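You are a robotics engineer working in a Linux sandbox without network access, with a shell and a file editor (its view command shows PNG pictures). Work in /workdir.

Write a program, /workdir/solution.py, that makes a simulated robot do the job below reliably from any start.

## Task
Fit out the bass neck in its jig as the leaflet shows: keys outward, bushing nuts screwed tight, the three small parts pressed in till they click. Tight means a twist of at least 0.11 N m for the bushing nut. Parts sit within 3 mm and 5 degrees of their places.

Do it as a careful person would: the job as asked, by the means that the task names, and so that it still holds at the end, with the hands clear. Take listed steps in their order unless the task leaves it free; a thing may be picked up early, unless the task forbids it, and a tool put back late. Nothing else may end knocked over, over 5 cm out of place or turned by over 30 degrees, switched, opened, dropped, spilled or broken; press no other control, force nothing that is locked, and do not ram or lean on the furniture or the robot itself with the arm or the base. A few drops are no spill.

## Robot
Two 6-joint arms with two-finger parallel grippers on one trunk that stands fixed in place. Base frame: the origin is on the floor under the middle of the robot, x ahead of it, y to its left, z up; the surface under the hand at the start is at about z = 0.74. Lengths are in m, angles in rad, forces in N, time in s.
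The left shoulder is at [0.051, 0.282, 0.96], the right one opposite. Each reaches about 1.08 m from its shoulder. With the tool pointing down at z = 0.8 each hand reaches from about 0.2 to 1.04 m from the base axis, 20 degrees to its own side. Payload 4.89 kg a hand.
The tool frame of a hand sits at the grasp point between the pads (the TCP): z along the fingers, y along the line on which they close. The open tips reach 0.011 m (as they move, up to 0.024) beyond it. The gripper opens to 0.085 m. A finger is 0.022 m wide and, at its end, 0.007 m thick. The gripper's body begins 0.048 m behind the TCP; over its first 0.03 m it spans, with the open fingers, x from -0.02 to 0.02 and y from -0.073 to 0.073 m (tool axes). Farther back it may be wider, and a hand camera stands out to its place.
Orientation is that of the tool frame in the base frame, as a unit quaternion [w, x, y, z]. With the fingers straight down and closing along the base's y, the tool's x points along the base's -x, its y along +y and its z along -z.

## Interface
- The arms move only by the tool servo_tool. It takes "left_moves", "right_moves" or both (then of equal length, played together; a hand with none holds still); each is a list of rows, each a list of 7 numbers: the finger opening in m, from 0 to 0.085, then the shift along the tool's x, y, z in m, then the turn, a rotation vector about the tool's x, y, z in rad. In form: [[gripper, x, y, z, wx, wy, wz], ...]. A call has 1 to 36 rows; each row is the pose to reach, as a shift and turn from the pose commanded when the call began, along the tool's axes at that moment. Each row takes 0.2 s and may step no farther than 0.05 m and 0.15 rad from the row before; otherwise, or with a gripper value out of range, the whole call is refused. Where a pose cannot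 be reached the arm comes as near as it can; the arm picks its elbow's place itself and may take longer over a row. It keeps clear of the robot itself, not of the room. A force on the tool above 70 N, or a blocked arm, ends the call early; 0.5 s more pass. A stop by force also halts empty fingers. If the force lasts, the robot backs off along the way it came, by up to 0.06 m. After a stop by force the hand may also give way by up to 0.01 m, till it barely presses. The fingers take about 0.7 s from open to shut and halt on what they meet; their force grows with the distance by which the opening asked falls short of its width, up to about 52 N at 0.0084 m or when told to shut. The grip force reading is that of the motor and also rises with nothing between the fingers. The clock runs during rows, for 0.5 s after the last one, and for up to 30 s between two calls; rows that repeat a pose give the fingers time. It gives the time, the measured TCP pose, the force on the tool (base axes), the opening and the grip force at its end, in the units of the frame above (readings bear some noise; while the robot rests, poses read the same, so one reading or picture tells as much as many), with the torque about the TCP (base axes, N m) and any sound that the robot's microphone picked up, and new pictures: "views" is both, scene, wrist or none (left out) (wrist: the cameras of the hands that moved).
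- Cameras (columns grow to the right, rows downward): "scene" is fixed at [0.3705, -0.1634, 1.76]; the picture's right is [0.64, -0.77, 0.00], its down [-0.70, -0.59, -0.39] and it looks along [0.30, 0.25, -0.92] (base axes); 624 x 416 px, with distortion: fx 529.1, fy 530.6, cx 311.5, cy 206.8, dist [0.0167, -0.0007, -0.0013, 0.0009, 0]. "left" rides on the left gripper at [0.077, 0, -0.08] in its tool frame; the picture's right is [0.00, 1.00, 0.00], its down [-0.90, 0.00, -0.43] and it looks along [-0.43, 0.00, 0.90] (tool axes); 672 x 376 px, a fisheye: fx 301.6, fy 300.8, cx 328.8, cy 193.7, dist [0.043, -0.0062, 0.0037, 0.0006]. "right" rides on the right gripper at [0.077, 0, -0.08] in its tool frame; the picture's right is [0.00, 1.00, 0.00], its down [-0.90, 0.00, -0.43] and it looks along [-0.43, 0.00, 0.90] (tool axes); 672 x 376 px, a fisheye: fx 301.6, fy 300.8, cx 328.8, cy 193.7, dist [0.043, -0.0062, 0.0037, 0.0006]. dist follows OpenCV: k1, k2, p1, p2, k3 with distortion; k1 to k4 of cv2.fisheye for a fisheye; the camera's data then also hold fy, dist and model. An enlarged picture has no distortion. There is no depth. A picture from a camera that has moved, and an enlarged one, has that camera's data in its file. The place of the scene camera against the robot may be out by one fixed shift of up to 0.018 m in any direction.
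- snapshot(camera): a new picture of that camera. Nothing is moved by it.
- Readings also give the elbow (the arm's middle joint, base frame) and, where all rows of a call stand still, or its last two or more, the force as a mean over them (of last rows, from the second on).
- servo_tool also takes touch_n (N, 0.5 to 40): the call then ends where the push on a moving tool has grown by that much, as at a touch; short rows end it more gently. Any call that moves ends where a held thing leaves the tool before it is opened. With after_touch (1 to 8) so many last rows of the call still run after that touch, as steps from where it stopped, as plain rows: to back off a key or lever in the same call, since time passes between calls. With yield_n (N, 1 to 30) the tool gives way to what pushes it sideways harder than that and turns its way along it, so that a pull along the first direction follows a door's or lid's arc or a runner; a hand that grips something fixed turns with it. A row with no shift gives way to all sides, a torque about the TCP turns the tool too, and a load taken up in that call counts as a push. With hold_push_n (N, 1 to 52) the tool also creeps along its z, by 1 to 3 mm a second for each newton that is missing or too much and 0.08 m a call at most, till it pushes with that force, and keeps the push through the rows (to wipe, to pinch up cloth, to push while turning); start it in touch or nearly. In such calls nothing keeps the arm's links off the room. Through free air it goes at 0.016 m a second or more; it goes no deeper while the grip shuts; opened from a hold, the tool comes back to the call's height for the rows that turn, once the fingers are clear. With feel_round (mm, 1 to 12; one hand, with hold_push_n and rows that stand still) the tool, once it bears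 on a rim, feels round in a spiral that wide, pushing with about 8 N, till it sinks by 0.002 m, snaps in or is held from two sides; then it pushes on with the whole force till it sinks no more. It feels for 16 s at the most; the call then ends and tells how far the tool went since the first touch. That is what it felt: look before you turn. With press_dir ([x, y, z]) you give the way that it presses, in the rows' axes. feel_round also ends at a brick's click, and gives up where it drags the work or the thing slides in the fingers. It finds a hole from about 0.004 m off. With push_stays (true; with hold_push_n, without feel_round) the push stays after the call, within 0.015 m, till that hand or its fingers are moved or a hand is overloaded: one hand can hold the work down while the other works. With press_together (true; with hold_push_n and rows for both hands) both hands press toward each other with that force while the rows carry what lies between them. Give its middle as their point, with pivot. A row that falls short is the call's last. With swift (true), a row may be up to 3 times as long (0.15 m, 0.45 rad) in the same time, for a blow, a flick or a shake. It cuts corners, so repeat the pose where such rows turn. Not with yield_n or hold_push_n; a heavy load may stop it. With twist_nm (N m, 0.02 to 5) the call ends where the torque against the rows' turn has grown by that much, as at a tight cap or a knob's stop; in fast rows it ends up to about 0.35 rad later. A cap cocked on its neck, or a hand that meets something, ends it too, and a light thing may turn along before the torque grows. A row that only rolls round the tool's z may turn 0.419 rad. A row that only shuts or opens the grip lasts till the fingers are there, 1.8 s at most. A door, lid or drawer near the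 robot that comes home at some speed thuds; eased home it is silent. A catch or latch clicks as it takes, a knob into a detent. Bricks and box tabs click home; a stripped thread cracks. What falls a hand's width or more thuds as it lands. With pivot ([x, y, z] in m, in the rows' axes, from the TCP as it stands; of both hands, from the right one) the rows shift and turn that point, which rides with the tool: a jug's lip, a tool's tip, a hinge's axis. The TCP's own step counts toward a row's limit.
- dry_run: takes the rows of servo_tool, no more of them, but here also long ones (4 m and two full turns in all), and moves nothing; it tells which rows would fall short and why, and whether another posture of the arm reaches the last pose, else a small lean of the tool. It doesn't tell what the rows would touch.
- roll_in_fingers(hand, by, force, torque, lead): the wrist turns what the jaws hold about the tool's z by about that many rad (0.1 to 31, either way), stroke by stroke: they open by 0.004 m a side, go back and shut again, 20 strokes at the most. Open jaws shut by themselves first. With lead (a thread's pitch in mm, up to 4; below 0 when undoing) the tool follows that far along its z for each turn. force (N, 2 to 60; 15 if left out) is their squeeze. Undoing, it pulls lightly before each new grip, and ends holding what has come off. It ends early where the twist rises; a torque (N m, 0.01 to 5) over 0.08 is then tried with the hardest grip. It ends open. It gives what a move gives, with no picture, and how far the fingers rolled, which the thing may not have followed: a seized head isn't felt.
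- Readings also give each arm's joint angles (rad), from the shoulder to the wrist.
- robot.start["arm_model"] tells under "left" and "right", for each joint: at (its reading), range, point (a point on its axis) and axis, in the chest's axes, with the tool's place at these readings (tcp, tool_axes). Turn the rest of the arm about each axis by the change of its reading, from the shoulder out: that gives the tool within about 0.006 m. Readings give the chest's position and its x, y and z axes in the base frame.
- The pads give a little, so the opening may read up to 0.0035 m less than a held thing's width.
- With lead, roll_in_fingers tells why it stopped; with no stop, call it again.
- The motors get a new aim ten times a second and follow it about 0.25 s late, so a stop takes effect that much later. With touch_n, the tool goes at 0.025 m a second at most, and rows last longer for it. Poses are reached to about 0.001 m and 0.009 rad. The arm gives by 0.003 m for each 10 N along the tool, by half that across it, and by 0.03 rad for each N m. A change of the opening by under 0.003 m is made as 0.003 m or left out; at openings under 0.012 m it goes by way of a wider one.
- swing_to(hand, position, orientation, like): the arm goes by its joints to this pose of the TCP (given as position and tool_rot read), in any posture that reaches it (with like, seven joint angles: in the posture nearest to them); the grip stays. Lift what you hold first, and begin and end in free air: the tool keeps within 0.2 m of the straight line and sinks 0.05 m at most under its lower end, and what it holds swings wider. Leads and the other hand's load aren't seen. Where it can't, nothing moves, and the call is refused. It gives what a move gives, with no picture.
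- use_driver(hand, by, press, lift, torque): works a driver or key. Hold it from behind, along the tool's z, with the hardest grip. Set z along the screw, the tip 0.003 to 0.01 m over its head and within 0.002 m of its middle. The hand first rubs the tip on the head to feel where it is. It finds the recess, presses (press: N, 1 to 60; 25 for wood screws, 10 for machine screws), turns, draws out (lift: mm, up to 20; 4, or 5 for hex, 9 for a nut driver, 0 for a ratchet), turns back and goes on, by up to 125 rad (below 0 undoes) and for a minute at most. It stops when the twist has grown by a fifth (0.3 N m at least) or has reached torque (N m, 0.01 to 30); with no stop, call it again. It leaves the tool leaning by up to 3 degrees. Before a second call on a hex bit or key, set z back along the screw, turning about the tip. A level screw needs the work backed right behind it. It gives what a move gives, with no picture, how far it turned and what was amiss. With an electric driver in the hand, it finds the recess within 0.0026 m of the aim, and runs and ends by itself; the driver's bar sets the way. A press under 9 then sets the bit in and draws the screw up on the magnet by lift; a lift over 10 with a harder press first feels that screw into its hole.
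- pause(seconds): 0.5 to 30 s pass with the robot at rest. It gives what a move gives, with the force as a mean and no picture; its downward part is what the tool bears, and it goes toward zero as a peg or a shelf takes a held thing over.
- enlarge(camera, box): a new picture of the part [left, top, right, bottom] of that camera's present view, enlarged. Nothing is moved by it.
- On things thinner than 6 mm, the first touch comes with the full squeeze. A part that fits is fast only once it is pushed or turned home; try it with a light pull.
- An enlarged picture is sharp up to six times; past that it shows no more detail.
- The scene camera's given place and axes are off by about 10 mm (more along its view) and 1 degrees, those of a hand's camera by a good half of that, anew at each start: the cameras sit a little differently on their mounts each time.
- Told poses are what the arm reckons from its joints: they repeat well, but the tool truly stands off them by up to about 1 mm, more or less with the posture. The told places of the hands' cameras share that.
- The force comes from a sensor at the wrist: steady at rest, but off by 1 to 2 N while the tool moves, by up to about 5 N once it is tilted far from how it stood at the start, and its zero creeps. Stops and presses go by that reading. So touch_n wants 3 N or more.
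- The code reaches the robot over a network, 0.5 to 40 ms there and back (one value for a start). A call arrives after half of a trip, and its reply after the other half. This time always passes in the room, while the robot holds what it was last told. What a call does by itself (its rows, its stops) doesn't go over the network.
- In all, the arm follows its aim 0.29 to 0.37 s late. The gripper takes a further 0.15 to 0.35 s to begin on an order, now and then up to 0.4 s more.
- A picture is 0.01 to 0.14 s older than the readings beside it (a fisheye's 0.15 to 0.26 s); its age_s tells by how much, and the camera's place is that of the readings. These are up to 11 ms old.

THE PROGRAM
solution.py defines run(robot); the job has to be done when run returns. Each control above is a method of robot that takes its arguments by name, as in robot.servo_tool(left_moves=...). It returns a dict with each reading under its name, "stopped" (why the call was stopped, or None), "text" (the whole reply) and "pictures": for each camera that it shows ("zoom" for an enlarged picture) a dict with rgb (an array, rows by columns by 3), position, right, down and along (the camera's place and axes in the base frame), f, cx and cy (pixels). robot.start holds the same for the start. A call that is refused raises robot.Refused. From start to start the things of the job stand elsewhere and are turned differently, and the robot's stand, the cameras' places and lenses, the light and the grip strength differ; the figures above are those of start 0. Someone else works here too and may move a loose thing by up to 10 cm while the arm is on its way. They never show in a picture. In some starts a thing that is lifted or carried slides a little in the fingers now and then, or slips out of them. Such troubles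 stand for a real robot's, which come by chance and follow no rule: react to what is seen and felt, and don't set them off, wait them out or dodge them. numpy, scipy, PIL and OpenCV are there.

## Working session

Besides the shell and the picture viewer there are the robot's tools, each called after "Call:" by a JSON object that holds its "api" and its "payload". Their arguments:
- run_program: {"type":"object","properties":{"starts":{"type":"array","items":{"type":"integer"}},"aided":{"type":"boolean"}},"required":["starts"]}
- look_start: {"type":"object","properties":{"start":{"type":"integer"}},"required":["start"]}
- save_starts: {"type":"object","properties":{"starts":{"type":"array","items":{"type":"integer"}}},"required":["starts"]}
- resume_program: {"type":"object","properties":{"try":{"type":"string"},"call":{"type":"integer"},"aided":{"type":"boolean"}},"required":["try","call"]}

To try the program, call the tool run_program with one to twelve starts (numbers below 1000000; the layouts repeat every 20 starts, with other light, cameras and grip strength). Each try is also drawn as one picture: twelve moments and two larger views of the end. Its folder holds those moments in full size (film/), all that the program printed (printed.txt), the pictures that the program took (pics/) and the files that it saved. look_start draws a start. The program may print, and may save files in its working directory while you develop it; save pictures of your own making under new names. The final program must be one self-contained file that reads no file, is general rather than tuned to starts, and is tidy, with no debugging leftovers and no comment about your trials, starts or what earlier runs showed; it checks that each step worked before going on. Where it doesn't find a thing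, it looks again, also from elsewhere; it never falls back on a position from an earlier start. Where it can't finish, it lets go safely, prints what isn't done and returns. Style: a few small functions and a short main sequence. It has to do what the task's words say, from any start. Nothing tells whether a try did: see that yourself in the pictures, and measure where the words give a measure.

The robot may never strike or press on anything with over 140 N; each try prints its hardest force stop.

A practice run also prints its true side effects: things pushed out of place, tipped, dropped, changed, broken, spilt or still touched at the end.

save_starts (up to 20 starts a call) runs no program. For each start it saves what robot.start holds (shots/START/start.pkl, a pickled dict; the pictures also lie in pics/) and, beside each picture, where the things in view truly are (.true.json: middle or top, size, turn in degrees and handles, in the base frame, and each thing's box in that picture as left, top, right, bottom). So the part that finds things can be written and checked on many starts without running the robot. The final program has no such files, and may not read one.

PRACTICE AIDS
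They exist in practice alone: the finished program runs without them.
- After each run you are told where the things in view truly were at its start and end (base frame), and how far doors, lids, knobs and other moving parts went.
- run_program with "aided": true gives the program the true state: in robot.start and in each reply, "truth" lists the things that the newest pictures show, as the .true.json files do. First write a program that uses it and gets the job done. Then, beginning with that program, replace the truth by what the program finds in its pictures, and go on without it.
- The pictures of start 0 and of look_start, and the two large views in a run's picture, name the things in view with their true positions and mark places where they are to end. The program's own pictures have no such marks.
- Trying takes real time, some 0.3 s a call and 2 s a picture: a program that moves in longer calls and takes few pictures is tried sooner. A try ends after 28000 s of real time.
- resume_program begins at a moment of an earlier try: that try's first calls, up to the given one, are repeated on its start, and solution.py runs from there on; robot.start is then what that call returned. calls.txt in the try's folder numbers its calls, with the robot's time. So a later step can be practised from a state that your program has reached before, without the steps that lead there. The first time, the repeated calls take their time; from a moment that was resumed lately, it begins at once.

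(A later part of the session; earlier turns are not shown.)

```bash
cd /workdir && ls -la . src runs && cat build.py && cat src/a_geometry.py src/b_shapes.py
```

```text
.:
total 132
drwxr-xr-x  9 agent agent  4096 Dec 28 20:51 .
drwxr-xr-x 22 root  root   4096 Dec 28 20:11 ..
drwxr-xr-x  2 agent agent  4096 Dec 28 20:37 __pycache__
-rw-r--r--  1 agent agent   282 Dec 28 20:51 build.py
-rw-r--r--  1 agent agent  1847 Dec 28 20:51 dev_collect.py
-rw-r--r--  1 agent agent  2316 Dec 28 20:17 devlib.py
-rw-r--r--  1 agent agent  6481 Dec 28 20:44 eng.py
-rw-r--r--  1 agent agent  2968 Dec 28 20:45 ld0.py
-rw-r--r--  1 agent agent   675 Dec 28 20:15 montage.py
-rw-r--r--  1 agent agent  3938 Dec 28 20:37 mot.py
drwxr-xr-x  2 agent agent  4096 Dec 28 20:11 pics
-rw-r--r--  1 agent agent 20520 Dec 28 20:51 prog.py
drwxr-xr-x  9 agent agent  4096 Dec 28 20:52 runs
drwxr-xr-x 22 agent agent  4096 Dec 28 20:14 shots
-rw-r--r--  1 agent agent 22369 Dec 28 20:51 solution.py
drwxr-xr-x  2 agent agent  4096 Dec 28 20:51 src
drwxr-xr-x  3 agent agent  4096 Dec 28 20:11 start0
-rw-r--r--  1 agent agent   278 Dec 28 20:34 t1.py
-rw-r--r--  1 agent agent  2843 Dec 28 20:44 t2.py
-rw-r--r--  1 agent agent  3014 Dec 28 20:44 t3.py
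-rw-r--r--  1 agent agent   431 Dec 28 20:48 t4.py
drwxr-xr-x  2 agent agent  4096 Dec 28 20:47 tmp

runs:
total 36
drwxr-xr-x 9 agent agent 4096 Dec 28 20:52 .
drwxr-xr-x 9 agent agent 4096 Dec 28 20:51 ..
drwxr-xr-x 4 agent agent 4096 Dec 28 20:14 002_start0
drwxr-xr-x 4 agent agent 4096 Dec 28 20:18 003_start0
drwxr-xr-x 4 agent agent 4096 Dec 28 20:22 004_start0
drwxr-xr-x 4 agent agent 4096 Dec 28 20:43 005_start0
drwxr-xr-x 4 agent agent 4096 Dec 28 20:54 006_start14
drwxr-xr-x 4 agent agent 4096 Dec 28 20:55 006_start19
drwxr-xr-x 4 agent agent 4096 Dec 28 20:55 006_start5

src:
total 40
drwxr-xr-x 2 agent agent 4096 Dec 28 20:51 .
drwxr-xr-x 9 agent agent 4096 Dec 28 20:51 ..
-rw-r--r-- 1 agent agent 1926 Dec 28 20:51 a_geometry.py
-rw-r--r-- 1 agent agent 8417 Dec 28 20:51 b_shapes.py
-rw-r--r-- 1 agent agent 4264 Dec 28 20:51 c_vision.py
-rw-r--r-- 1 agent agent 5915 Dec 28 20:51 d_hand.py
import glob,sys
src=''.join(open(f).read() for f in sorted(glob.glob('/workdir/src/[a-y]_*.py'))).rstrip()+'\n'
open('/workdir/prog.py','w').write(src)
if len(sys.argv)>1: open('/workdir/solution.py','w').write(src+('\n\n'+open(sys.argv[1]).read() if sys.argv[1]!='final' else ''))
"""Fit out a bass neck in its jig, in the order of the leaflet.

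Things are found by fitting the edges of their solid models to pictures from the hand cameras.
A pose is a 4 x 4 matrix in metres; the models are drawn in millimetres.
"""
from dataclasses import dataclass
from functools import lru_cache
from itertools import product

import cv2
import numpy as np
from numpy.lib.stride_tricks import sliding_window_view
from numpy.linalg import inv, norm
from scipy.optimize import least_squares
from scipy.spatial import ConvexHull
from scipy.spatial.transform import Rotation

MM = 1e-3
TABLE = 0.74
X, Y, Z = np.eye(3)
DOWN = np.diag([-1.0, 1.0, -1.0])


class Trouble(Exception):
    """A step cannot be done."""


# ---------------------------------------------------------------- poses

def rot(vector):
    return Rotation.from_rotvec(vector).as_matrix()


def rotvec(R):
    return Rotation.from_matrix(R[:3, :3]).as_rotvec()


def pose(p=(0, 0, 0), R=np.eye(3)):
    T = np.eye(4)
    T[:3, :3], T[:3, 3] = R, p
    return T


def apply(T, points):
    return np.asarray(points) @ T[:3, :3].T + T[:3, 3]


def raised(T, height):
    return pose(height * Z) @ T


def wrap(angle):
    return (angle + np.pi) % (2 * np.pi) - np.pi


def yaw_of(T):
    return np.arctan2(T[1, 0] - T[0, 1], T[0, 0] + T[1, 1])


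def swing(a, b):
    """The shortest rotation vector that takes the unit vector a to b."""
    axis = np.cross(a, b)
    return np.arctan2(norm(axis), a @ b) * (axis / norm(axis) if norm(axis) > 1e-9 else X)


def tilt_of(T):
    return np.arccos(np.clip(T[2, 2], -1, 1))


def gap(A, B):
    """The distance and the angle between two poses."""
    return norm(A[:3, 3] - B[:3, 3]), norm(rotvec(inv(A) @ B))


def tool_pose(p, yaw=0.0, pitch=0.0):
    """Fingers down and the camera behind them as seen along yaw; pitch swings the fingers ahead."""
    return pose(p, rot(yaw * Z) @ rot(-pitch * Y) @ DOWN)


# ---------------------------------------------------------------- models

def ring(radius, at=(0, 0), corners=24, phase=0.0):
    a = (np.arange(corners) + phase) * 2 * np.pi / corners
    return radius * np.c_[np.cos(a), np.sin(a)] + at


def rect(x0, x1, y0, y1):
    return np.array([[x0, y0], [x1, y0], [x1, y1], [x0, y1]], float)


def mirrored(half):
    return np.r_[half, np.array(half)[::-1] * [1, -1]]


def level(outline, z):
    return np.c_[outline, np.full(len(outline), z)]


def prism(outline, z0, z1):
    return np.r_[level(outline, z0), level(outline, z1)]


def box(x0, x1, y0, y1, z0, z1):
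    return prism(rect(x0, x1, y0, y1), z0, z1)


def lathe(*profile):
    return np.concatenate([level(ring(radius), z) for radius, z in profile])


def rounded_box(a, b, height, radius):
    steps = np.linspace(0, np.pi / 2, 4)
    ball = [[np.cos(u) * np.cos(w), np.cos(u) * np.sin(w), np.sin(u)] for u in steps for w in steps]
    corner = radius * (np.array(ball) - 1) + [a, b, height / 2]
    return np.concatenate([corner * signs for signs in product((1, -1), repeat=3)]) + height / 2 * Z


def hull_edges(points):
    """Ends, the two face normals and the sharpness of every edge of a convex solid."""
    hull = ConvexHull(points)
    for i, (corners, neighbours) in enumerate(zip(hull.simplices, hull.neighbors)):
        for k, j in enumerate(neighbours):
            m, n = hull.equations[i, :3], hull.equations[j, :3]
            if j > i and m @ n < 0.9999:
                yield points[corners[k - 1]], points[corners[k - 2]], m, n, m @ n < 0.8


class Shape:
    """Convex solids, marks (outline, face normal) on them, and blocks that only hide and collide."""

    def __init__(self, solids=(), marks=(), blocks=(), pitch=1.3):
        self.points = np.concatenate([*solids, *blocks]) * MM
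        self.middle = (self.points.min(0) + self.points.max(0)) / 2
        self.radius = norm(self.points - self.middle, axis=1).max()
        self.planes = [np.unique(ConvexHull(p).equations.round(5), axis=0) * [1, 1, 1, MM]
                       for p in [*solids, *blocks]]
        lines = [edge for solid in solids for edge in hull_edges(solid)]
        lines += [(a, b, n, n, True) for loop, n in marks for a, b in zip(loop, np.roll(loop, -1, 0))]
        samples = []
        for a, b, m, n, sharp in lines:
            count = int(np.ceil(norm(b - a) / pitch))
            samples += [[*(a + (b - a) * (i + 0.5) / count) * MM, *(b - a) / count * MM, *m, *n, sharp]
                        for i in range(count)]
        self.samples = np.reshape(samples, (-1, 13))

    def hides(self, points, eye):
        """Which points the shape hides from the eye, all in its own frame."""
        rays = (eye - points) / norm(eye - points, axis=1)[:, None]
        hidden = np.zeros(len(points), bool)
        for planes in self.planes:
            rate = rays @ planes[:, :3].T + 1e-12
            cross = -(points @ planes[:, :3].T + planes[:, 3] + 0.1 * MM) / rate
            hidden |= np.where(rate < 0, cross, 0).max(1).clip(0) < np.where(rate > 0, cross, 9).min(1)
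        return hidden

    def edges(self, eye):
        """Middles and spans of the pieces of edge that the eye sees."""
        s = self.samples
        first, second = (np.sum((eye - s[:, :3]) * s[:, k:k + 3], 1) > 0 for k in (6, 9))
        s = s[np.where(s[:, 12] > 0, first | second, first ^ second)]
        s = s[~self.hides(s[:, :3], eye)]
        return s[:, :3], s[:, 3:6]

    def distance(self, points, lift=1.0):
        """About how far each point lies outside; with lift, height over a top face counts more."""
        return np.min([((points @ p[:, :3].T + p[:, 3]) * np.where(p[:, 2] > 0.95, lift, 1)).max(1)
                       for p in self.planes], axis=0)


POSTS = [(-26, 25), (-26, -25), (26, 25), (26, -25)]


def jig_shape():
    pockets = [rect(x - 13.55, x + 13.55, y - 13.55, y + 13.55) for x, y in POSTS]
    plate = rect(-62.7, 62.1, -92, 92)
    marks = [(level(o, z), Z) for o in [*pockets, plate] for z in (18, 24)]
    marks += [(level(rect(62.1, 440, -40, 40), 12), Z)]
    blocks = [prism(plate, 0, 18), box(62, 440, -40, 40, 0, 12), box(390, 430, -38, 38, 12, 32),
              box(390, 430, -38, -29.5, 32, 44), box(390, 430, 29.5, 38, 32, 44)]
    blocks += [box(a, b, -92, 92, 18, 24) for a, b in ((-62.7, -39.55), (-12.45, 12.45), (39.55, 62.1))]
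    blocks += [box(-62.7, 62.1, a, b, 18, 24) for a, b in ((-92, -38.55), (-11.45, 11.45), (38.55, 92))]
    return Shape([], marks, blocks, pitch=3)


def neck_shape():
    paddle = np.array([(66, 33.5), (56, 37.3), (46, 38.8), (16, 38.8), (-19, 40.5), (-34, 39.5), (-46, 36.5),
                       (-56, 31), (-60.3, 23.5), (-60.6, 15), (-51, -23), (-46, -32), (-39, -36.8), (-24, -39),
                       (46, -38.8), (56, -37.3), (66, -33.5)])
    throat = mirrored([(66, 33.5), (76, 27.5), (86, 23.3), (99.3, 21)])
    frets = 112 + 508 * (1 - 2 ** (-np.arange(18) / 12))
    dots = [((frets[n - 1] + frets[n]) / 2, y) for n, y in ((3, 0), (5, 0), (7, 0), (9, 0), (12, 11), (12, -11), (15, 0))]
    face = [np.r_[throat[3::-1], paddle[1:-1], throat[:3:-1]], ring(2.85, (52, 0)), rect(72.5, 89.5, -3.75, 3.75)]
    marks = [(level(o, 14.3), Z) for o in face + [ring(7.45, at) for at in POSTS]]
    marks += [(level(ring(3.3, at, 12), 24.3), Z) for at in dots]
    solids = [prism(mirrored([(112, 21.5), (442, 28)]), 17.5, 24.3), box(99.5, 105, -21.4, 21.4, 17.5, 20.4)]
    blocks = [prism(paddle, 0, 14.2), prism(throat * [1, 0.9], 0, 14.2), box(99.3, 112, -21.4, 21.4, 0, 17.4),
              prism(mirrored([(112, 21.5), (442, 28)]), 0, 17.5)]
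    return Shape(solids, marks, blocks, pitch=2)


def head_shape():
    key = mirrored([(30.3, 3), (33, 7.6), (38, 11.1), (44, 13.4), (50, 14.2), (54.5, 13), (57.5, 8.6), (58.8, 3)])
    shaft, boss = (lathe((r, a), (r, b))[:, [0, 2, 1]] + 7 * Z for r, a, b in ((2.3, 18.3, 30.3), (3.2, 13, 18.3)))
    return Shape([rounded_box(13, 13, 14, 1.5), lathe((6.85, 14), (6.85, 17.6), (4.75, 20.2)),
                  lathe((4.75, 20.2), (4.75, 51), (3.5, 53)), prism(key[:, ::-1], 6.8, 8.7), shaft, boss])


def nut_shape():
    solids = [lathe((6.85, 0), (6.85, 4.6)), lathe((10.95, 4.6), (10.95, 5.5)),
              prism(ring(9.25, corners=6, phase=0.5), 5.5, 15.4)]
    return Shape(solids, [(level(ring(5.2), 15.4), Z), (level(ring(5.2), 0), -Z)])


def string_nut_shape():
    notches = [(y - 1.2, y + 1.2) for y in (-16.5, -5.5, 5.5, 16.5)]
    marks = [(level(rect(-3, 3, a, b), 11), Z) for a, b in notches]
    marks += [(level(rect(a, b, 9.3, 11), 3 * s)[:, [2, 0, 1]], s * X) for a, b in notches for s in (1, -1)]
    return Shape([rounded_box(3, 21.4, 11, 0.5)], marks)


def cover_shape():
    outline = mirrored([(17.1, 11), (4.5, 10.9), (-2, 9.8), (-8.5, 8.5), (-13, 6.6), (-16, 3.7), (-17.1, 0.8)])
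    return Shape([prism(outline, 5, 7.6), box(-8, 8, -3.3, 3.3, 0, 5)], [(level(outline * [0.96, 0.935], 8), Z)])


def retainer_shape():
    return Shape([lathe((2.35, 0), (2.35, 7.3)), lathe((5.95, 7.3), (5.95, 11.5)),
                  lathe((7.95, 11.5), (7.95, 18.2), (7.2, 18.9))])


def board_shape():
    pegs = [lathe((3.9, 12), (3.9, 19)) + [x, y, 0] for x, y in product((-26, 26), (-68, -20))]
    return Shape([box(-52, 52, -92, 92, 0, 12), *pegs], pitch=2.5)


def leaflet_shape():
    face = np.array([[0, -210, 0], [0, 210, 0], [108, 210, 277], [108, -210, 277]], float)
    return Shape([], [(face, np.array([-0.93, 0, 0.36]))], [np.r_[face, face[:2] + 170 * X]], pitch=5)


def tip_reach(opening):
    """How far the fingertips stand out beyond the TCP."""
    return np.interp(opening, [0, 0.02, 0.04, 0.06, 0.075, 0.085], [24.0, 24.2, 22.3, 18.9, 14.6, 10.9]) * MM


@lru_cache
def hand_shape(opening_mm):
    g, e = opening_mm / 2, tip_reach(opening_mm * MM) / MM
    finger = [box(-11, 11, g, g + 7, e - 39, e), box(-8, 8, g + 7, g + 13.5, e - 39, e - 6),
              np.r_[level(rect(-14, 14, g, g + 31), e - 39), prism(rect(-19, 19, 6, 63 + g / 4), -92, -68)]]
    body = [np.r_[level(rect(-20, 20, -25, 25), -47), level(rect(-24, 24, -42, 42), -80)],
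            lathe((30, -80), (38, -95), (44, -260)), box(-54, -28, -18, 18, -135, -83), box(38, 101, -24, 24, -122, -77)]
    return Shape(finger + [p * [1, -1, 1] for p in finger] + body, pitch=6)


JIG, NECK, BOARD, LEAFLET = jig_shape(), neck_shape(), board_shape(), leaflet_shape()
```

```bash
cd /workdir && cat src/c_vision.py src/d_hand.py dev_collect.py
```

```text
# ---------------------------------------------------------------- pictures

BINS = 8


class View:
    """An enlarged picture with its camera, and what stands in the way in it."""

    def __init__(self, picture, told_tool, hand):
        self.rgb, self.f, self.centre = picture["rgb"], picture["f"], np.array([picture["cx"], picture["cy"]])
        axes = rot(rotvec(np.array([picture["right"], picture["down"], picture["along"]]).T))
        self.told_tool, self.on_tool = told_tool, inv(told_tool) @ pose(picture["position"], axes)
        self.image = cv2.GaussianBlur(np.sqrt(self.rgb.astype(np.float32) + 10), (0, 0), 0.8)
        self.fingers, self.white = hand_shape(round(hand.width / MM)), hand.white
        self.place(hand.world, hand.mount)

    def place(self, world, mount):
        """Puts the camera where the corrections for its arm and for its mount say."""
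        self.tool = world @ self.told_tool
        self.T = self.tool @ pose(self.on_tool[:3, 3] + mount[:3], rot(mount[3:]) @ self.on_tool[:3, :3])

    @property
    def eye(self):
        return self.T[:3, 3]

    def project(self, points):
        local = (np.asarray(points) - self.eye) @ self.T[:3, :3]
        return self.centre + self.f * local[..., :2] / np.maximum(local[..., 2:], 1e-3)

    def shows(self, points, margin=4):
        pixels = self.project(points)
        return np.all((pixels > margin) & (pixels < np.array(self.rgb.shape[1::-1]) - margin), axis=-1)

    def sample(self, image, points):
        pixels = self.project(points).astype(np.float32)
        return cv2.remap(image, pixels[..., 0], pixels[..., 1], cv2.INTER_LINEAR)

    def free(self, points, others=()):
        """Which points are in the picture and hidden neither by the hand nor by the others."""
        free = self.shows(points)
        for shape, T in [(self.fingers, self.tool), *others]:
            free &= ~shape.hides(apply(inv(T), points), apply(inv(T), self.eye))
        return free

    def outline(self, shape, T, others=()):
        """The visible edge points of a shape at T, with their pixels, normals and lengths in pixels."""
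        points, spans = shape.edges(apply(inv(T), self.eye))
        free = self.free(apply(T, points), others)
        points, spans = points[free], spans[free]
        pixels = self.project(apply(T, points))
        along = self.project(apply(T, points + spans)) - pixels
        length = norm(along, axis=1) + 1e-9
        return points, pixels, along[:, ::-1] * [1, -1] / length[:, None], length

    def nearest_edges(self, pixels, normals, reach):
        """The offset along each normal to the likeliest edge within reach, and its contrast."""
        if not len(pixels):
            return np.zeros(0), np.zeros(0)
        steps = np.arange(-reach - 1.5, reach + 1.6, 0.5)
        profile = 0
        for side in (-1, 0, 1):
            grid = (pixels + side * normals[:, ::-1] * [1, -1])[:, None] + normals[:, None] * steps[:, None]
            profile += cv2.remap(self.image, grid.astype(np.float32), None, cv2.INTER_LINEAR,
                                 borderMode=cv2.BORDER_REPLICATE) / 3
        slope = norm(profile[:, 4:] - profile[:, :-4], axis=2)
        before, here, after, steps = slope[:, :-2], slope[:, 1:-1], slope[:, 2:], steps[3:-3]
        merit = ((here > before) & (here >= after)) * np.sqrt(here.clip(0, 1.5)) * np.exp(-0.85 * (steps / reach) ** 2)
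        best = np.arange(len(pixels)), merit.argmax(1)
        bend = np.minimum(before[best] - 2 * here[best] + after[best], -1e-6)
        found = merit[best] > 0
        return (steps[best[1]] + 0.25 * (before[best] - after[best]) / bend) * found, here[best] * found

    def matches(self, shape, T, reach, others=()):
        """Model points, the pixels where their edges were found, their normals and weights."""
        points, pixels, normals, length = self.outline(shape, T, others)
        offset, contrast = self.nearest_edges(pixels, normals, reach)
        weight = np.sqrt((contrast / 0.6).clip(0, 1) * (length / 3).clip(0, 1))
        return points, pixels + normals * offset[:, None], normals, weight

    def misfit(self, T, points, pixels, normals, weight):
        return np.sum((self.project(apply(T, points)) - pixels) * normals, 1) * weight


# ---------------------------------------------------------------- hands

CAMERA = pose([0.077, 0, -0.08], np.array([[0, -0.9026, -0.4305], [1, 0, 0], [0, -0.4305, 0.9026]]))
OPEN = 0.085


def aim(target, distance, yaw, lean):
    """The tool pose whose camera sees the target clear of the fingers, along yaw, leaning from the vertical."""
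    sight = rot(yaw * Z) @ rot(-lean * Y) @ -Z
    R = tool_pose((0, 0, 0), yaw, lean - 0.22)[:3, :3]
    return pose(target - distance * sight - R @ CAMERA[:3, 3], R)


class Hand:
    """One arm with its gripper and camera. Its poses are in the frame that both hands share."""

    def __init__(self, robot, side):
        self.robot, self.side, self.reply = robot, side, robot.start
        model, turning = robot.start["arm_model"][side], [0, 1, 3, 4, 5, 6]
        chest = pose(robot.start["chest position"], np.array(robot.start["chest axes"]).T)
        self.joints = apply(chest, np.array(model["point"])[turning])
        self.axes = np.array(model["axis"])[turning] @ chest[:3, :3].T
        self.rest_angles = np.array(model["at"])[turning]
        self.rest = chest @ pose(model["tcp"], np.array(model["tool_axes"]).T)
        self.sign = np.sign(self.joints[0, 1])
        self.world, self.mount, self.white = np.eye(4), np.zeros(6), np.ones(3)
        self.opening, self.commanded = OPEN, self.told

    def read(self, name):
        return np.array(self.reply[f"{self.side}_{name}"])

    @property
    def told(self):
        return pose(self.read("position"), Rotation.from_quat(self.read("tool_rot")[[1, 2, 3, 0]]).as_matrix())

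    @property
    def T(self):
        return self.world @ self.told

    @property
    def width(self):
        return float(self.read("grip_width"))

    def heading(self, T):
        """The direction in which the arm stands out to reach T."""
        out = (T[:3, 3] - 0.26 * T[:3, 2] - self.joints[0])[:2]
        return np.arctan2(out[1], out[0]) + self.sign * np.arcsin(min(1, 0.133 / norm(out)))

    def coordinates(self, T):
        """Position, lean and yaw of T, the yaw counted as the last joint would turn."""
        lean = swing(-Z, T[:3, 2])
        yaw, heading = yaw_of(rot(-lean) @ T[:3, :3] @ DOWN), self.heading(T)
        return np.r_[T[:3, 3], lean, heading + wrap(yaw - heading)]

    def chain(self, angles):
        T, points, axes = np.eye(4), [], []
        for point, axis, R in zip(self.joints, self.axes, rot(self.axes * (angles - self.rest_angles)[:, None])):
            points.append(apply(T, point))
            axes.append(T[:3, :3] @ axis)
            T = T @ pose(point - R @ point, R)
        return T @ self.rest, np.array(points), np.array(axes)

    def wrist_at(self, T):
        """The places of the wrist's joints at T, or None where the arm is not at ease there."""
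        heading = self.heading(T)
        q = np.array([-self.sign * heading, 0.4, 1.6, 2.0, 1.57, self.sign * (self.coordinates(T)[6] - heading)])
        for _ in range(20):
            F, points, axes = self.chain(q)
            error = np.r_[T[:3, 3] - F[:3, 3], rotvec(T @ inv(F))]
            if abs(error).max() < 1e-3:
                return points[3:] if 0.35 < q[2] < 2.6 and 0.4 < q[4] < 2.74 and abs(q[5]) < 2.85 else None
            J = np.c_[np.cross(axes, F[:3, 3] - points), axes].T
            step = J.T @ np.linalg.solve(J @ J.T + 1e-4 * np.eye(6), error)
            q += step / max(1, 2 * abs(step).max())
        return None

    def reaches(self, *poses):
        return all(self.wrist_at(T) is not None for T in poses)

    def play(self, path, **options):
        """Runs through the told poses of path; tells whether nothing stopped the hand."""
        for k in range(0, len(path), 20):
            steps = [inv(self.commanded) @ T for T in path[k:k + 20]]
            rows = [[float(v) for v in (self.opening, *T[:3, 3], *rotvec(T))] for T in steps]
            self.reply = self.robot.servo_tool(**{f"{self.side}_moves": rows}, views="none", **options)
            self.commanded = self.commanded @ steps[-1]
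            distance, angle = gap(self.commanded, self.told)
            if self.reply["stopped"] or distance > 3 * MM or angle > 0.03:
                self.commanded = self.told
            if self.reply["stopped"]:
                return False
        return True

    def path(self, *goals, step=0.035):
        """Told poses that ease from one goal to the next."""
        poses, a = [], self.coordinates(self.commanded)
        for goal in goals:
            b = self.coordinates(inv(self.world) @ goal)
            count = int(np.ceil(1.5 * max(norm((b - a)[:3]) / step, (norm((b - a)[3:6]) + abs(b - a)[6]) / 0.14, 0.1)))
            t = np.arange(1, count + 1)[:, None] / count
            poses += [pose(c[:3], rot(c[3:6]) @ rot(c[6] * Z) @ DOWN) for c in a + (b - a) * t * t * (3 - 2 * t)]
            a = b
        return poses

    def move(self, *goals, step=0.035, rest=0, **options):
        path = self.path(*goals, step=step)
        return self.play(path + path[-1:] * rest, **options)

    def look(self, target, span):
        """An enlarged picture that takes in about span metres round the target."""
        lens = self.robot.start["pictures"][self.side]
        sight = apply(inv(self.T @ pose(self.mount[:3]) @ CAMERA), target)
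        off = np.arctan2(norm(sight[:2]), sight[2])
        bent = off * (1 + lens["dist"] @ off ** np.array([2, 4, 6, 8]))
        middle = [lens["cx"], lens["cy"]] + lens["f"] * bent * sight[:2] / (norm(sight[:2]) + 1e-9)
        size = np.array(lens["rgb"].shape[1::-1])
        half = np.clip(lens["f"] * np.arctan(span / 2 / norm(sight)), size[0] / 12, size[0] / 3) * np.array([1, 0.5])
        middle = np.clip(middle, half, size - half)
        reply = self.robot.enlarge(camera=self.side, box=[int(v) for v in (*(middle - half), *(middle + half))])
        return View(reply["pictures"]["zoom"], self.told, self)


import pickle
def run(robot):
    L,R=Hand(robot,'left'),Hand(robot,'right'); out={'start':{k:v for k,v in robot.start.items()},'views':[]}
    def shot(h,P,span,tag):
        v=h.look(np.array(P),span); out['views'].append(dict(pic=dict(rgb=v.rgb,f=v.f,cx=v.centre[0],cy=v.centre[1],position=v.T[:3,3],right=v.T[:3,0],down=v.T[:3,1],along=v.T[:3,2]),tool=v.told_tool,side=h.side,width=h.width,tag=tag)); return v
    R.move(tool_pose([.42,-.6,1.05])); L.move(aim(np.array([.62,.1,TABLE]),.4,0,.2),rest=2)
    v=shot(L,[.62,.1,TABLE],.55,'first')
    xs,ys=np.meshgrid(np.arange(.4,.9,.002),np.arange(-.15,.35,.002)); G=np.stack([xs,ys,0*xs+.764],-1)
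    c=v.sample(v.rgb,G)/np.median(v.rgb.reshape(-1,3),0); m=((c[...,2]-c[...,0])/(c.sum(2)+.3)>.12).astype(np.float32)
    b=cv2.blur(m,(62,92)); k=np.unravel_index(cv2.GaussianBlur(b,(0,0),3).argmax(),b.shape); J=G[k]; print(J,b.max())
    for h in (L,R):
        for yaw,lean,d in [(0,.25,.24),(0,.75,.27),(1.3,.5,.25),(2.3,.4,.25),(-1.3,.5,.25),(-2.3,.4,.25)]:
            y=yaw+h.heading(tool_pose(J))
            for le in (lean,lean+.2,lean+.4,lean-.2):
                T=aim(J,d,y,le)
                if h.reaches(T): break
            else: print('skip',h.side,yaw); continue
            h.move(T,rest=2); shot(h,J,.27,'cal')
        for i,dy in enumerate((.24,.07,-.1) if h is L else (-.22,-.37,-.52)):
            for dx,lean in [(-.19,0.1),(-.03,.15),(.12,.4)][::1 if i%2 else -1]:
                P=np.array([J[0]+dx,J[1]+dy,TABLE])
                for le in (lean,lean+.15,lean+.3,lean-.15,lean-.3):
                    T=aim(P,.3,0,le)
                    if h.reaches(T): break
                else: print('skip',h.side,P); continue
                h.move(T,rest=2); shot(h,P,.33,'survey')
        h.move(tool_pose([.42,.6*h.sign,1.05]))
    pickle.dump(out,open('data.pkl','wb'))
```

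View /workdir/start0/pics/000_scene.png

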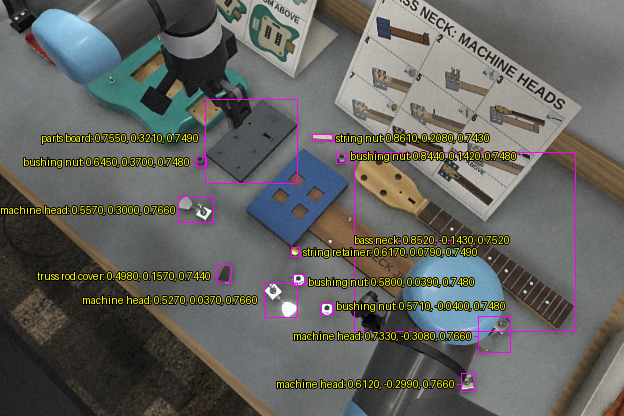

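```bash
cd /workdir && cat shots/5/pics/000_scene.true.json | head -c 2500; echo; cat eng.py montage.py; cat t2.py
```

```text
{"time_s": 0.0, "things": [{"name": "bass neck", "centre": [0.684, -0.231, 0.752], "size": [0.504, 0.081, 0.025], "yaw": -94.0, "tilt": 0, "foot_top_z": [0.74, 0.765], "box": [275, 105, 452, 139]}, {"name": "machine head", "centre": [0.382, -0.097, 0.766], "size": [0.03, 0.072, 0.053], "yaw": -55.0, "tilt": 0, "foot_top_z": [0.74, 0.793], "box": [313, 230, 339, 259]}, {"name": "machine head", "centre": [0.348, -0.331, 0.766], "size": [0.03, 0.072, 0.053], "yaw": 10.0, "tilt": 0, "foot_top_z": [0.74, 0.793], "box": [409, 246, 441, 263]}, {"name": "machine head", "centre": [0.362, -0.191, 0.766], "size": [0.03, 0.072, 0.053], "yaw": 147.0, "tilt": 0, "foot_top_z": [0.74, 0.793], "box": [349, 239, 379, 263]}, {"name": "machine head", "centre": [0.478, -0.421, 0.766], "size": [0.03, 0.072, 0.053], "yaw": 103.0, "tilt": 0, "foot_top_z": [0.74, 0.793], "box": [446, 186, 466, 215]}, {"name": "bushing nut", "centre": [0.401, 0.245, 0.748], "size": [0.022, 0.022, 0.016], "yaw": 8.0, "tilt": 180, "foot_top_z": [0.74, 0.756], "box": [179, 236, 187, 245]}, {"name": "bushing nut", "centre": [0.57, -0.014, 0.76], "size": [0.022, 0.022, 0.016], "yaw": 109.0, "tilt": 0, "foot_top_z": [0.752, 0.767], "box": [285, 164, 294, 173]}, {"name": "bushing nut", "centre": [0.395, 0.305, 0.748], "size": [0.022, 0.022, 0.016], "yaw": 28.0, "tilt": 0, "foot_top_z": [0.74, 0.755], "box": [154, 239, 162, 248]}, {"name": "bushing nut", "centre": [0.563, -0.068, 0.76], "size": [0.022, 0.022, 0.016], "yaw": 129.0, "tilt": 0, "foot_top_z": [0.752, 0.767], "box": [307, 166, 316, 175]}, {"name": "string nut", "centre": [0.752, 0.243, 0.743], "size": [0.006, 0.043, 0.011], "yaw": 106.0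, "tilt": 90, "foot_top_z": [0.74, 0.746], "box": [185, 97, 192, 114]}, {"name": "truss rod cover", "centre": [0.718, 0.142, 0.744], "size": [0.034, 0.022, 0.008], "yaw": -106.0, "tilt": 0, "foot_top_z": [0.74, 0.748], "box": [221, 112, 235, 121]}, {"name": "string retainer", "centre": [0.403, 0.069, 0.749], "size": [0.016, 0.016, 0.019], "yaw": 49.0, "tilt": 0, "foot_top_z": [0.74, 0.759], "box": [253, 233, 260, 240]}, {"name": "parts board", "centre": [0.526, 0.254, 0.749], "size": [0.104, 0.184, 0.019], "yaw": -86.0, "tilt": 0, "foot_top_z": [0.74, 0.759], "box": [158, 152, 204, 229]}, {"name": "bass neck leaflet", "centre": [0.857, -0.052, 0.879], "size": [0.42, 0.17, 0.277], "yaw": -89.0, "tilt": 0, "foot_top_z": [0.74, 1.017], "box": [201, -4, 397, 98]}, {"name": "bass body", "centre": [0.586, 0.527, 0.767]
import numpy as np, cv2
from scipy.spatial import ConvexHull
from scipy.spatial.transform import Rotation as Rot
from scipy.ndimage import map_coordinates
MM=1e-3
def rot(v): return Rot.from_rotvec(np.asarray(v,float)).as_matrix()
def pose(p=(0,0,0),R=None):
    T=np.eye(4); T[:3,3]=p
    if R is not None: T[:3,:3]=R
    return T
def apply(T,P): return np.asarray(P)@T[:3,:3].T+T[:3,3]
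def delta(x): return pose(x[:3],rot(x[3:6]))
class View:
    def __init__(s,pic,tool,corr=np.zeros(6)):
        s.rgb=pic['rgb']; s.f=pic['f']; s.c=np.array([pic['cx'],pic['cy']]); s.tool=tool
        R=Rot.from_matrix(np.array([pic['right'],pic['down'],pic['along']]).T).as_matrix()
        s.told=pose(pic['position'],R); s.correct(corr)
        im=np.sqrt(s.rgb.astype(np.float32)+10)
        s.im=cv2.GaussianBlur(im,(0,0),0.8)
    def correct(s,x):
        Rt=s.tool[:3,:3]
        s.T=pose(s.told[:3,3]+Rt@x[:3],Rt@rot(x[3:])@Rt.T@s.told[:3,:3]); s.eye=s.T[:3,3]
    def project(s,P):
        v=(np.asarray(P)-s.eye)@s.T[:3,:3]
        return s.c+s.f*v[...,:2]/np.maximum(v[...,2:],1e-3)
    def ray(s,uv):
        uv=(np.asarray(uv,float)-s.c)/s.f
        return np.concatenate([uv,np.ones(uv.shape[:-1]+(1,))],-1)@s.T[:3,:3].T
    def ground(s,uv,z):
        d=s.ray(uv); return s.eye+d*((z-s.eye[2])/d[...,2:])
def ortho(v,T,ex,ey,res):
    "picture on plane z=0 of T; rows = y descending"
    X,Y=np.meshgrid(np.arange(ex[0],ex[1],res),np.arange(ey[1],ey[0],-res))
    uv=v.project(apply(T,np.stack([X,Y,0*X],-1)*MM)).astype(np.float32)
    return cv2.remap(v.rgb,uv[...,0],uv[...,1],cv2.INTER_CUBIC)
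def ruled(im,ex,ey,res,step=10):
    im=im.copy()
    for x in np.arange(np.ceil(ex[0]/step)*step,ex[1],step):
        u=int(round((x-ex[0])/res)); im[:,u:u+1]=(im[:,u:u+1]*.6+np.array([0,255,0])*.4); cv2.putText(im,'%g'%x,(u+1,10),0,.33,(255,255,0))
    for y in np.arange(np.ceil(ey[0]/step)*step,ey[1],step):
        u=int(round((ey[1]-y)/res)); im[u:u+1]=(im[u:u+1]*.6+np.array([0,255,0])*.4); cv2.putText(im,'%g'%y,(1,u-1),0,.33,(255,255,0))
    return im
def ring(r,n=24,at=(0,0),phase=0):
    a=(np.arange(n)+phase)*2*np.pi/n; return np.c_[r*np.cos(a),r*np.sin(a)]+at
def rect(x0,x1,y0,y1): return np.array([[x0,y0],[x1,y0],[x1,y1],[x0,y1]],float)
def level(o,z): return np.c_[o,np.full(len(o),z)]
def prism(o,z0,z1): return np.r_[level(o,z0),level(o,z1)]
def lathe(*prof): return np.concatenate([level(ring(r),z) for r,z in prof])
class Shape:
    def __init__(s,solids,marks=(),blocks=(),pitch=1.5):
        s.planes=[np.unique(ConvexHull(p).equations.round(6),axis=0)*[1,1,1,MM] for p in [*solids,*blocks]]; E=[]
        s.points=np.concatenate([*solids,*blocks])*MM
        for pts in solids:
            h=ConvexHull(pts)
            for i,(tri,nb) in enumerate(zip(h.simplices,h.neighbors)):
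                for k,j in enumerate(nb):
                    n0,n1=h.equations[i,:3],h.equations[j,:3]
                    if j>i and n0@n1<0.9999: E.append((pts[tri[k-1]],pts[tri[k-2]],n0,n1,n0@n1<0.8))
        for m in marks:
            o,n=m if isinstance(m,tuple) else (m,np.array([0,0,1.]))
            for a,b in zip(o,np.roll(o,-1,0)) if len(o)>2 else [o]: E.append((a,b,n,n,True))
        rows=[]
        for a,b,n0,n1,sharp in E:
            L=np.linalg.norm(b-a); k=int(np.ceil(L/pitch))
            rows+=[[*(a+(b-a)*(i+.5)/k)*MM,*(b-a)/L,*n0,*n1,sharp,L/k*MM] for i in range(k)]
        s.E=np.array(rows)
    def hides(s,P,eye):
        d=eye-P; d/=np.linalg.norm(d,axis=1)[:,None]; hid=np.zeros(len(P),bool)
        for pl in s.planes:
            den=d@pl[:,:3].T; t=-(P@pl[:,:3].T+pl[:,3]+.1*MM)/np.where(abs(den)<1e-9,1e-9,den)
            hid|=np.where(den<0,t,0).max(1).clip(0)<np.where(den>=0,t,9).min(1)
        return hid
    def edges(s,eye):
        E=s.E; d=eye-E[:,:3]; a=(d*E[:,6:9]).sum(1)>0; b=(d*E[:,9:12]).sum(1)>0
        E=E[np.where(E[:,12]>0,a|b,a^b)]
        return E[~s.hides(E[:,:3],eye)]
def outline(v,shape,T,others=()):
    E=shape.edges(apply(np.linalg.inv(T),v.eye)); P=apply(T,E[:,:3])
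    ok=np.ones(len(P),bool)
    for sh,To in others:
        I=np.linalg.inv(To); ok&=~sh.hides(apply(I,P),apply(I,v.eye))
    uv=v.project(P); t=v.project(P+(E[:,3:6]@T[:3,:3].T)*E[:,13:])-uv
    w=np.linalg.norm(t,axis=1)+1e-9
    ok&=(uv>3).all(1)&(uv<np.array(v.rgb.shape[1::-1])-4).all(1)
    return E[ok],uv[ok],(t[:,::-1]*[1,-1]/w[:,None])[ok],w[ok]
def search(v,uv,n,reach):
    s=np.arange(-reach-1.5,reach+1.6,.5); t=n[:,::-1]*[1,-1]
    prof=0
    for o in (-1,0,1):
        g=(uv[:,None]+o*t[:,None]+n[:,None]*s[:,None]).astype(np.float32)
        prof=prof+cv2.remap(v.im,g[...,0],g[...,1],cv2.INTER_LINEAR,borderMode=cv2.BORDER_REPLICATE)/3
    g=np.linalg.norm(prof[:,4:]-prof[:,:-4],axis=2); s=s[2:-2]
    peak=(g[:,1:-1]>g[:,:-2])&(g[:,1:-1]>=g[:,2:])
    q=peak*np.minimum(g[:,1:-1],1.5)**.5*np.exp(-.5*(s[1:-1]/reach*1.3)**2)
    k=q.argmax(1)+1; i=np.arange(len(k)); a,b,c=g[i,k-1],g[i,k],g[i,k+1]
    return s[k]+.25*(a-c)/np.minimum(a-2*b+c,-1e-6)*(q.max(1)>0),b*(q.max(1)>0)
def draw(v,shape,T,im=None,others=(),col=(255,0,255),k=1):
    im=cv2.resize(v.rgb,None,fx=k,fy=k,interpolation=cv2.INTER_CUBIC) if im is None else im
    E,uv,n,w=outline(v,shape,T,others)
    for p in uv: cv2.circle(im,tuple(int(round(16*((c+.5)*k-.5))) for c in p),10,col,-1,cv2.LINE_AA,4)
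    return im
def save(name,ims,cols=2):
    h=max(i.shape[0] for i in ims); w=max(i.shape[1] for i in ims); rows=(len(ims)+cols-1)//cols
    M=np.zeros((h*rows,w*min(cols,len(ims)),3),np.uint8)
    for k,i in enumerate(ims): M[(k//cols)*h:(k//cols)*h+i.shape[0],(k%cols)*w:(k%cols)*w+i.shape[1]]=i
    cv2.imwrite(name,M[...,::-1])
from scipy.optimize import least_squares
def matches(v,shape,T,reach,others=()):
    E,uv,n,w=outline(v,shape,T,others)
    if len(E)==0: return E[:,:3],uv,n,w
    d,g=search(v,uv,n,reach)
    return E[:,:3],uv+n*d[:,None],n,np.sqrt(np.minimum(g,.6)/.6*np.minimum(w,3)/3)
def refine(views,shape,T,free=(0,1,2,3,4,5),reaches=(8,5,3,2,2),others=()):
    free=list(free)
    for reach in reaches:
        M=[(v,*matches(v,shape,T,reach,others)) for v in views]
        def moved(x):
            d=np.zeros(6); d[free]=x; return pose(T[:3,3]+d[:3]*MM,rot(d[3:]*.02)@T[:3,:3])
        def res(x):
            U=moved(x); return np.concatenate([((v.project(apply(U,P))-uv)*n).sum(1)*w for v,P,uv,n,w in M]+[x*.05])
        T=moved(least_squares(res,np.zeros(len(free)),loss='cauchy',f_scale=reach/4,max_nfev=8).x)
    return T
import sys
from PIL import Image, ImageDraw
def montage(files, out, cols=2, scale=1.0, label=True):
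    ims=[Image.open(f).convert('RGB') for f in files]
    w=int(max(i.width for i in ims)*scale); h=int(max(i.height for i in ims)*scale)
    rows=(len(ims)+cols-1)//cols
    M=Image.new('RGB',(w*cols,h*rows))
    for k,i in enumerate(ims):
        i=i.resize((int(i.width*scale),int(i.height*scale)),Image.LANCZOS)
        if label: ImageDraw.Draw(i).text((3,3),'/'.join(files[k].split('/')[-3:]),fill=(255,255,0))
        M.paste(i,((k%cols)*w,(k//cols)*h))
    M.save(out)
if __name__=='__main__':
    montage(sys.argv[4:],sys.argv[1],int(sys.argv[2]),float(sys.argv[3]))
from eng import *
import pickle
np.set_printoptions(suppress=True,precision=3)
P=pickle.load(open('runs/005_start0/pics.pkl','rb'))
V=[View(q,q['tool']) for q in P]
def plate(a=62.5,b=92,px=26,py=25,h=13.5,t=6):
    pk=[rect(sx*px-h,sx*px+h,sy*py-h,sy*py+h) for sx in(-1,1) for sy in (-1,1)]
    blocks=[prism(rect(x0,x1,-b,b),-t,0) for x0,x1 in((-a,-px-h),(-px+h,px-h),(px+h,a))]+[prism(rect(-a,a,y0,y1),-t,0) for y0,y1 in((-b,-py-h),(-py+h,py-h),(py+h,b))]
    return Shape([],[level(o,z) for o in pk+[rect(-a,a,-b,b)] for z in(0,-t)],blocks+[prism(rect(-a,a,-b,b),-24,-t)],pitch=3)
S=plate()
idx=[i for i,q in enumerate(P) if q['tag']=='jig']
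T0=pose([0.7136,0.1505,0.764],rot([0,0,-np.pi/2-.008]))
x=np.r_[np.zeros(4),-5.3,-4.2,-2,.5,.1,-.6,np.zeros(6),62.5,92,26,25,13.5,0,6,0,0]
sc=[MM,MM,MM,.01,.01,.01]
def blue(rgb):
    r=rgb.astype(float); return (r[...,2]-r[...,0])/(r.sum(2)+30)>.12
Ts={}
for i in idx:
    v=V[i]; wb=np.median(v.rgb[:200].reshape(-1,3),0); o=blue(ortho(v,T0,(-110,110),(-130,130),1)/wb*100).astype(np.float32)
    t=np.ones((184,126),np.float32)
    for sx in(-1,1):
        for sy in(-1,1): t[92+sy*25-13:92+sy*25+13,63+sx*26-13:63+sx*26+13]=-1
    r=cv2.matchTemplate(o,t,cv2.TM_CCORR); y,xx=np.unravel_index(r.argmax(),r.shape)
    T=T0@pose([(xx+63-110)*MM,(130-y-92)*MM,0])
    T=refine([v],S,T,(0,1,5),(10,6,4)); Ts[i]=refine([v],S,T,reaches=(6,5,4,3,2))
M={i:matches(V[i],S,Ts[i],2) for i in idx}
def warp(Pm,d):
    Q=Pm/MM; Q=Q.copy(); out=(abs(Q[:,0])>50)|(abs(Q[:,1])>50)
    c=np.sign(Q[:,:2])*[26,25]
    Q[out,:2]=Q[out,:2]*[d[0]/62.5,d[1]/92]+[d[5],0]
    Q[~out,:2]=((Q[:,:2]-c)*d[4]/13.5+np.sign(Q[:,:2])*d[2:4])[~out]
    Q[:,2]*=d[6]/6
    return Q*MM
def jig(x): return pose(T0[:3,3]+x[:3]*MM,rot([0,0,x[3]*.01])@T0[:3,:3])
def res(x,show=False):
    T=jig(x); out=[]
    for i in idx:
        k=4 if P[i]['side']=='left' else 10
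        V[i].correct(x[k:k+6]*sc); Pm,uv,n,w=M[i]; V[i].f=P[i]['f']*(1+FF*.01*x[23+(k>4)])
        r=((V[i].project(apply(T,warp(Pm,x[16:])))-uv)*n).sum(1); out.append(r*w)
        if show: print(i,P[i]['side'],'med',np.median(abs(r)).round(2),'shift px',np.linalg.lstsq(n[abs(r)<2],r[abs(r)<2],rcond=None)[0].round(2))
    return np.concatenate(out)
FF=0
x=least_squares(res,x).x
for reach in (5,3,2,1.5):
    x=least_squares(res,x,loss='cauchy',f_scale=.5).x; res(x)
    M={i:matches(V[i],S,jig(x),reach) for i in idx}
x=least_squares(res,x,loss='cauchy',f_scale=.5).x
print(jig(x)[:3,3],x[3],x[4:10],x[10:16],x[16:]); res(x,True)
pickle.dump((jig(x),{'left':x[4:10]*sc,'right':x[10:16]*sc}),open('tmp/cal0.pkl','wb'))
save('tmp/m.png',[cv2.resize(draw(V[i],S,jig(x),k=2)[200:1100,200:1100],None,fx=.7,fy=.7,interpolation=cv2.INTER_AREA) for i in (1,34)])
FF=1;x=least_squares(res,x,loss='cauchy',f_scale=.5).x
print(jig(x)[:3,3],x[3],x[4:10],x[10:16],x[16:])
```

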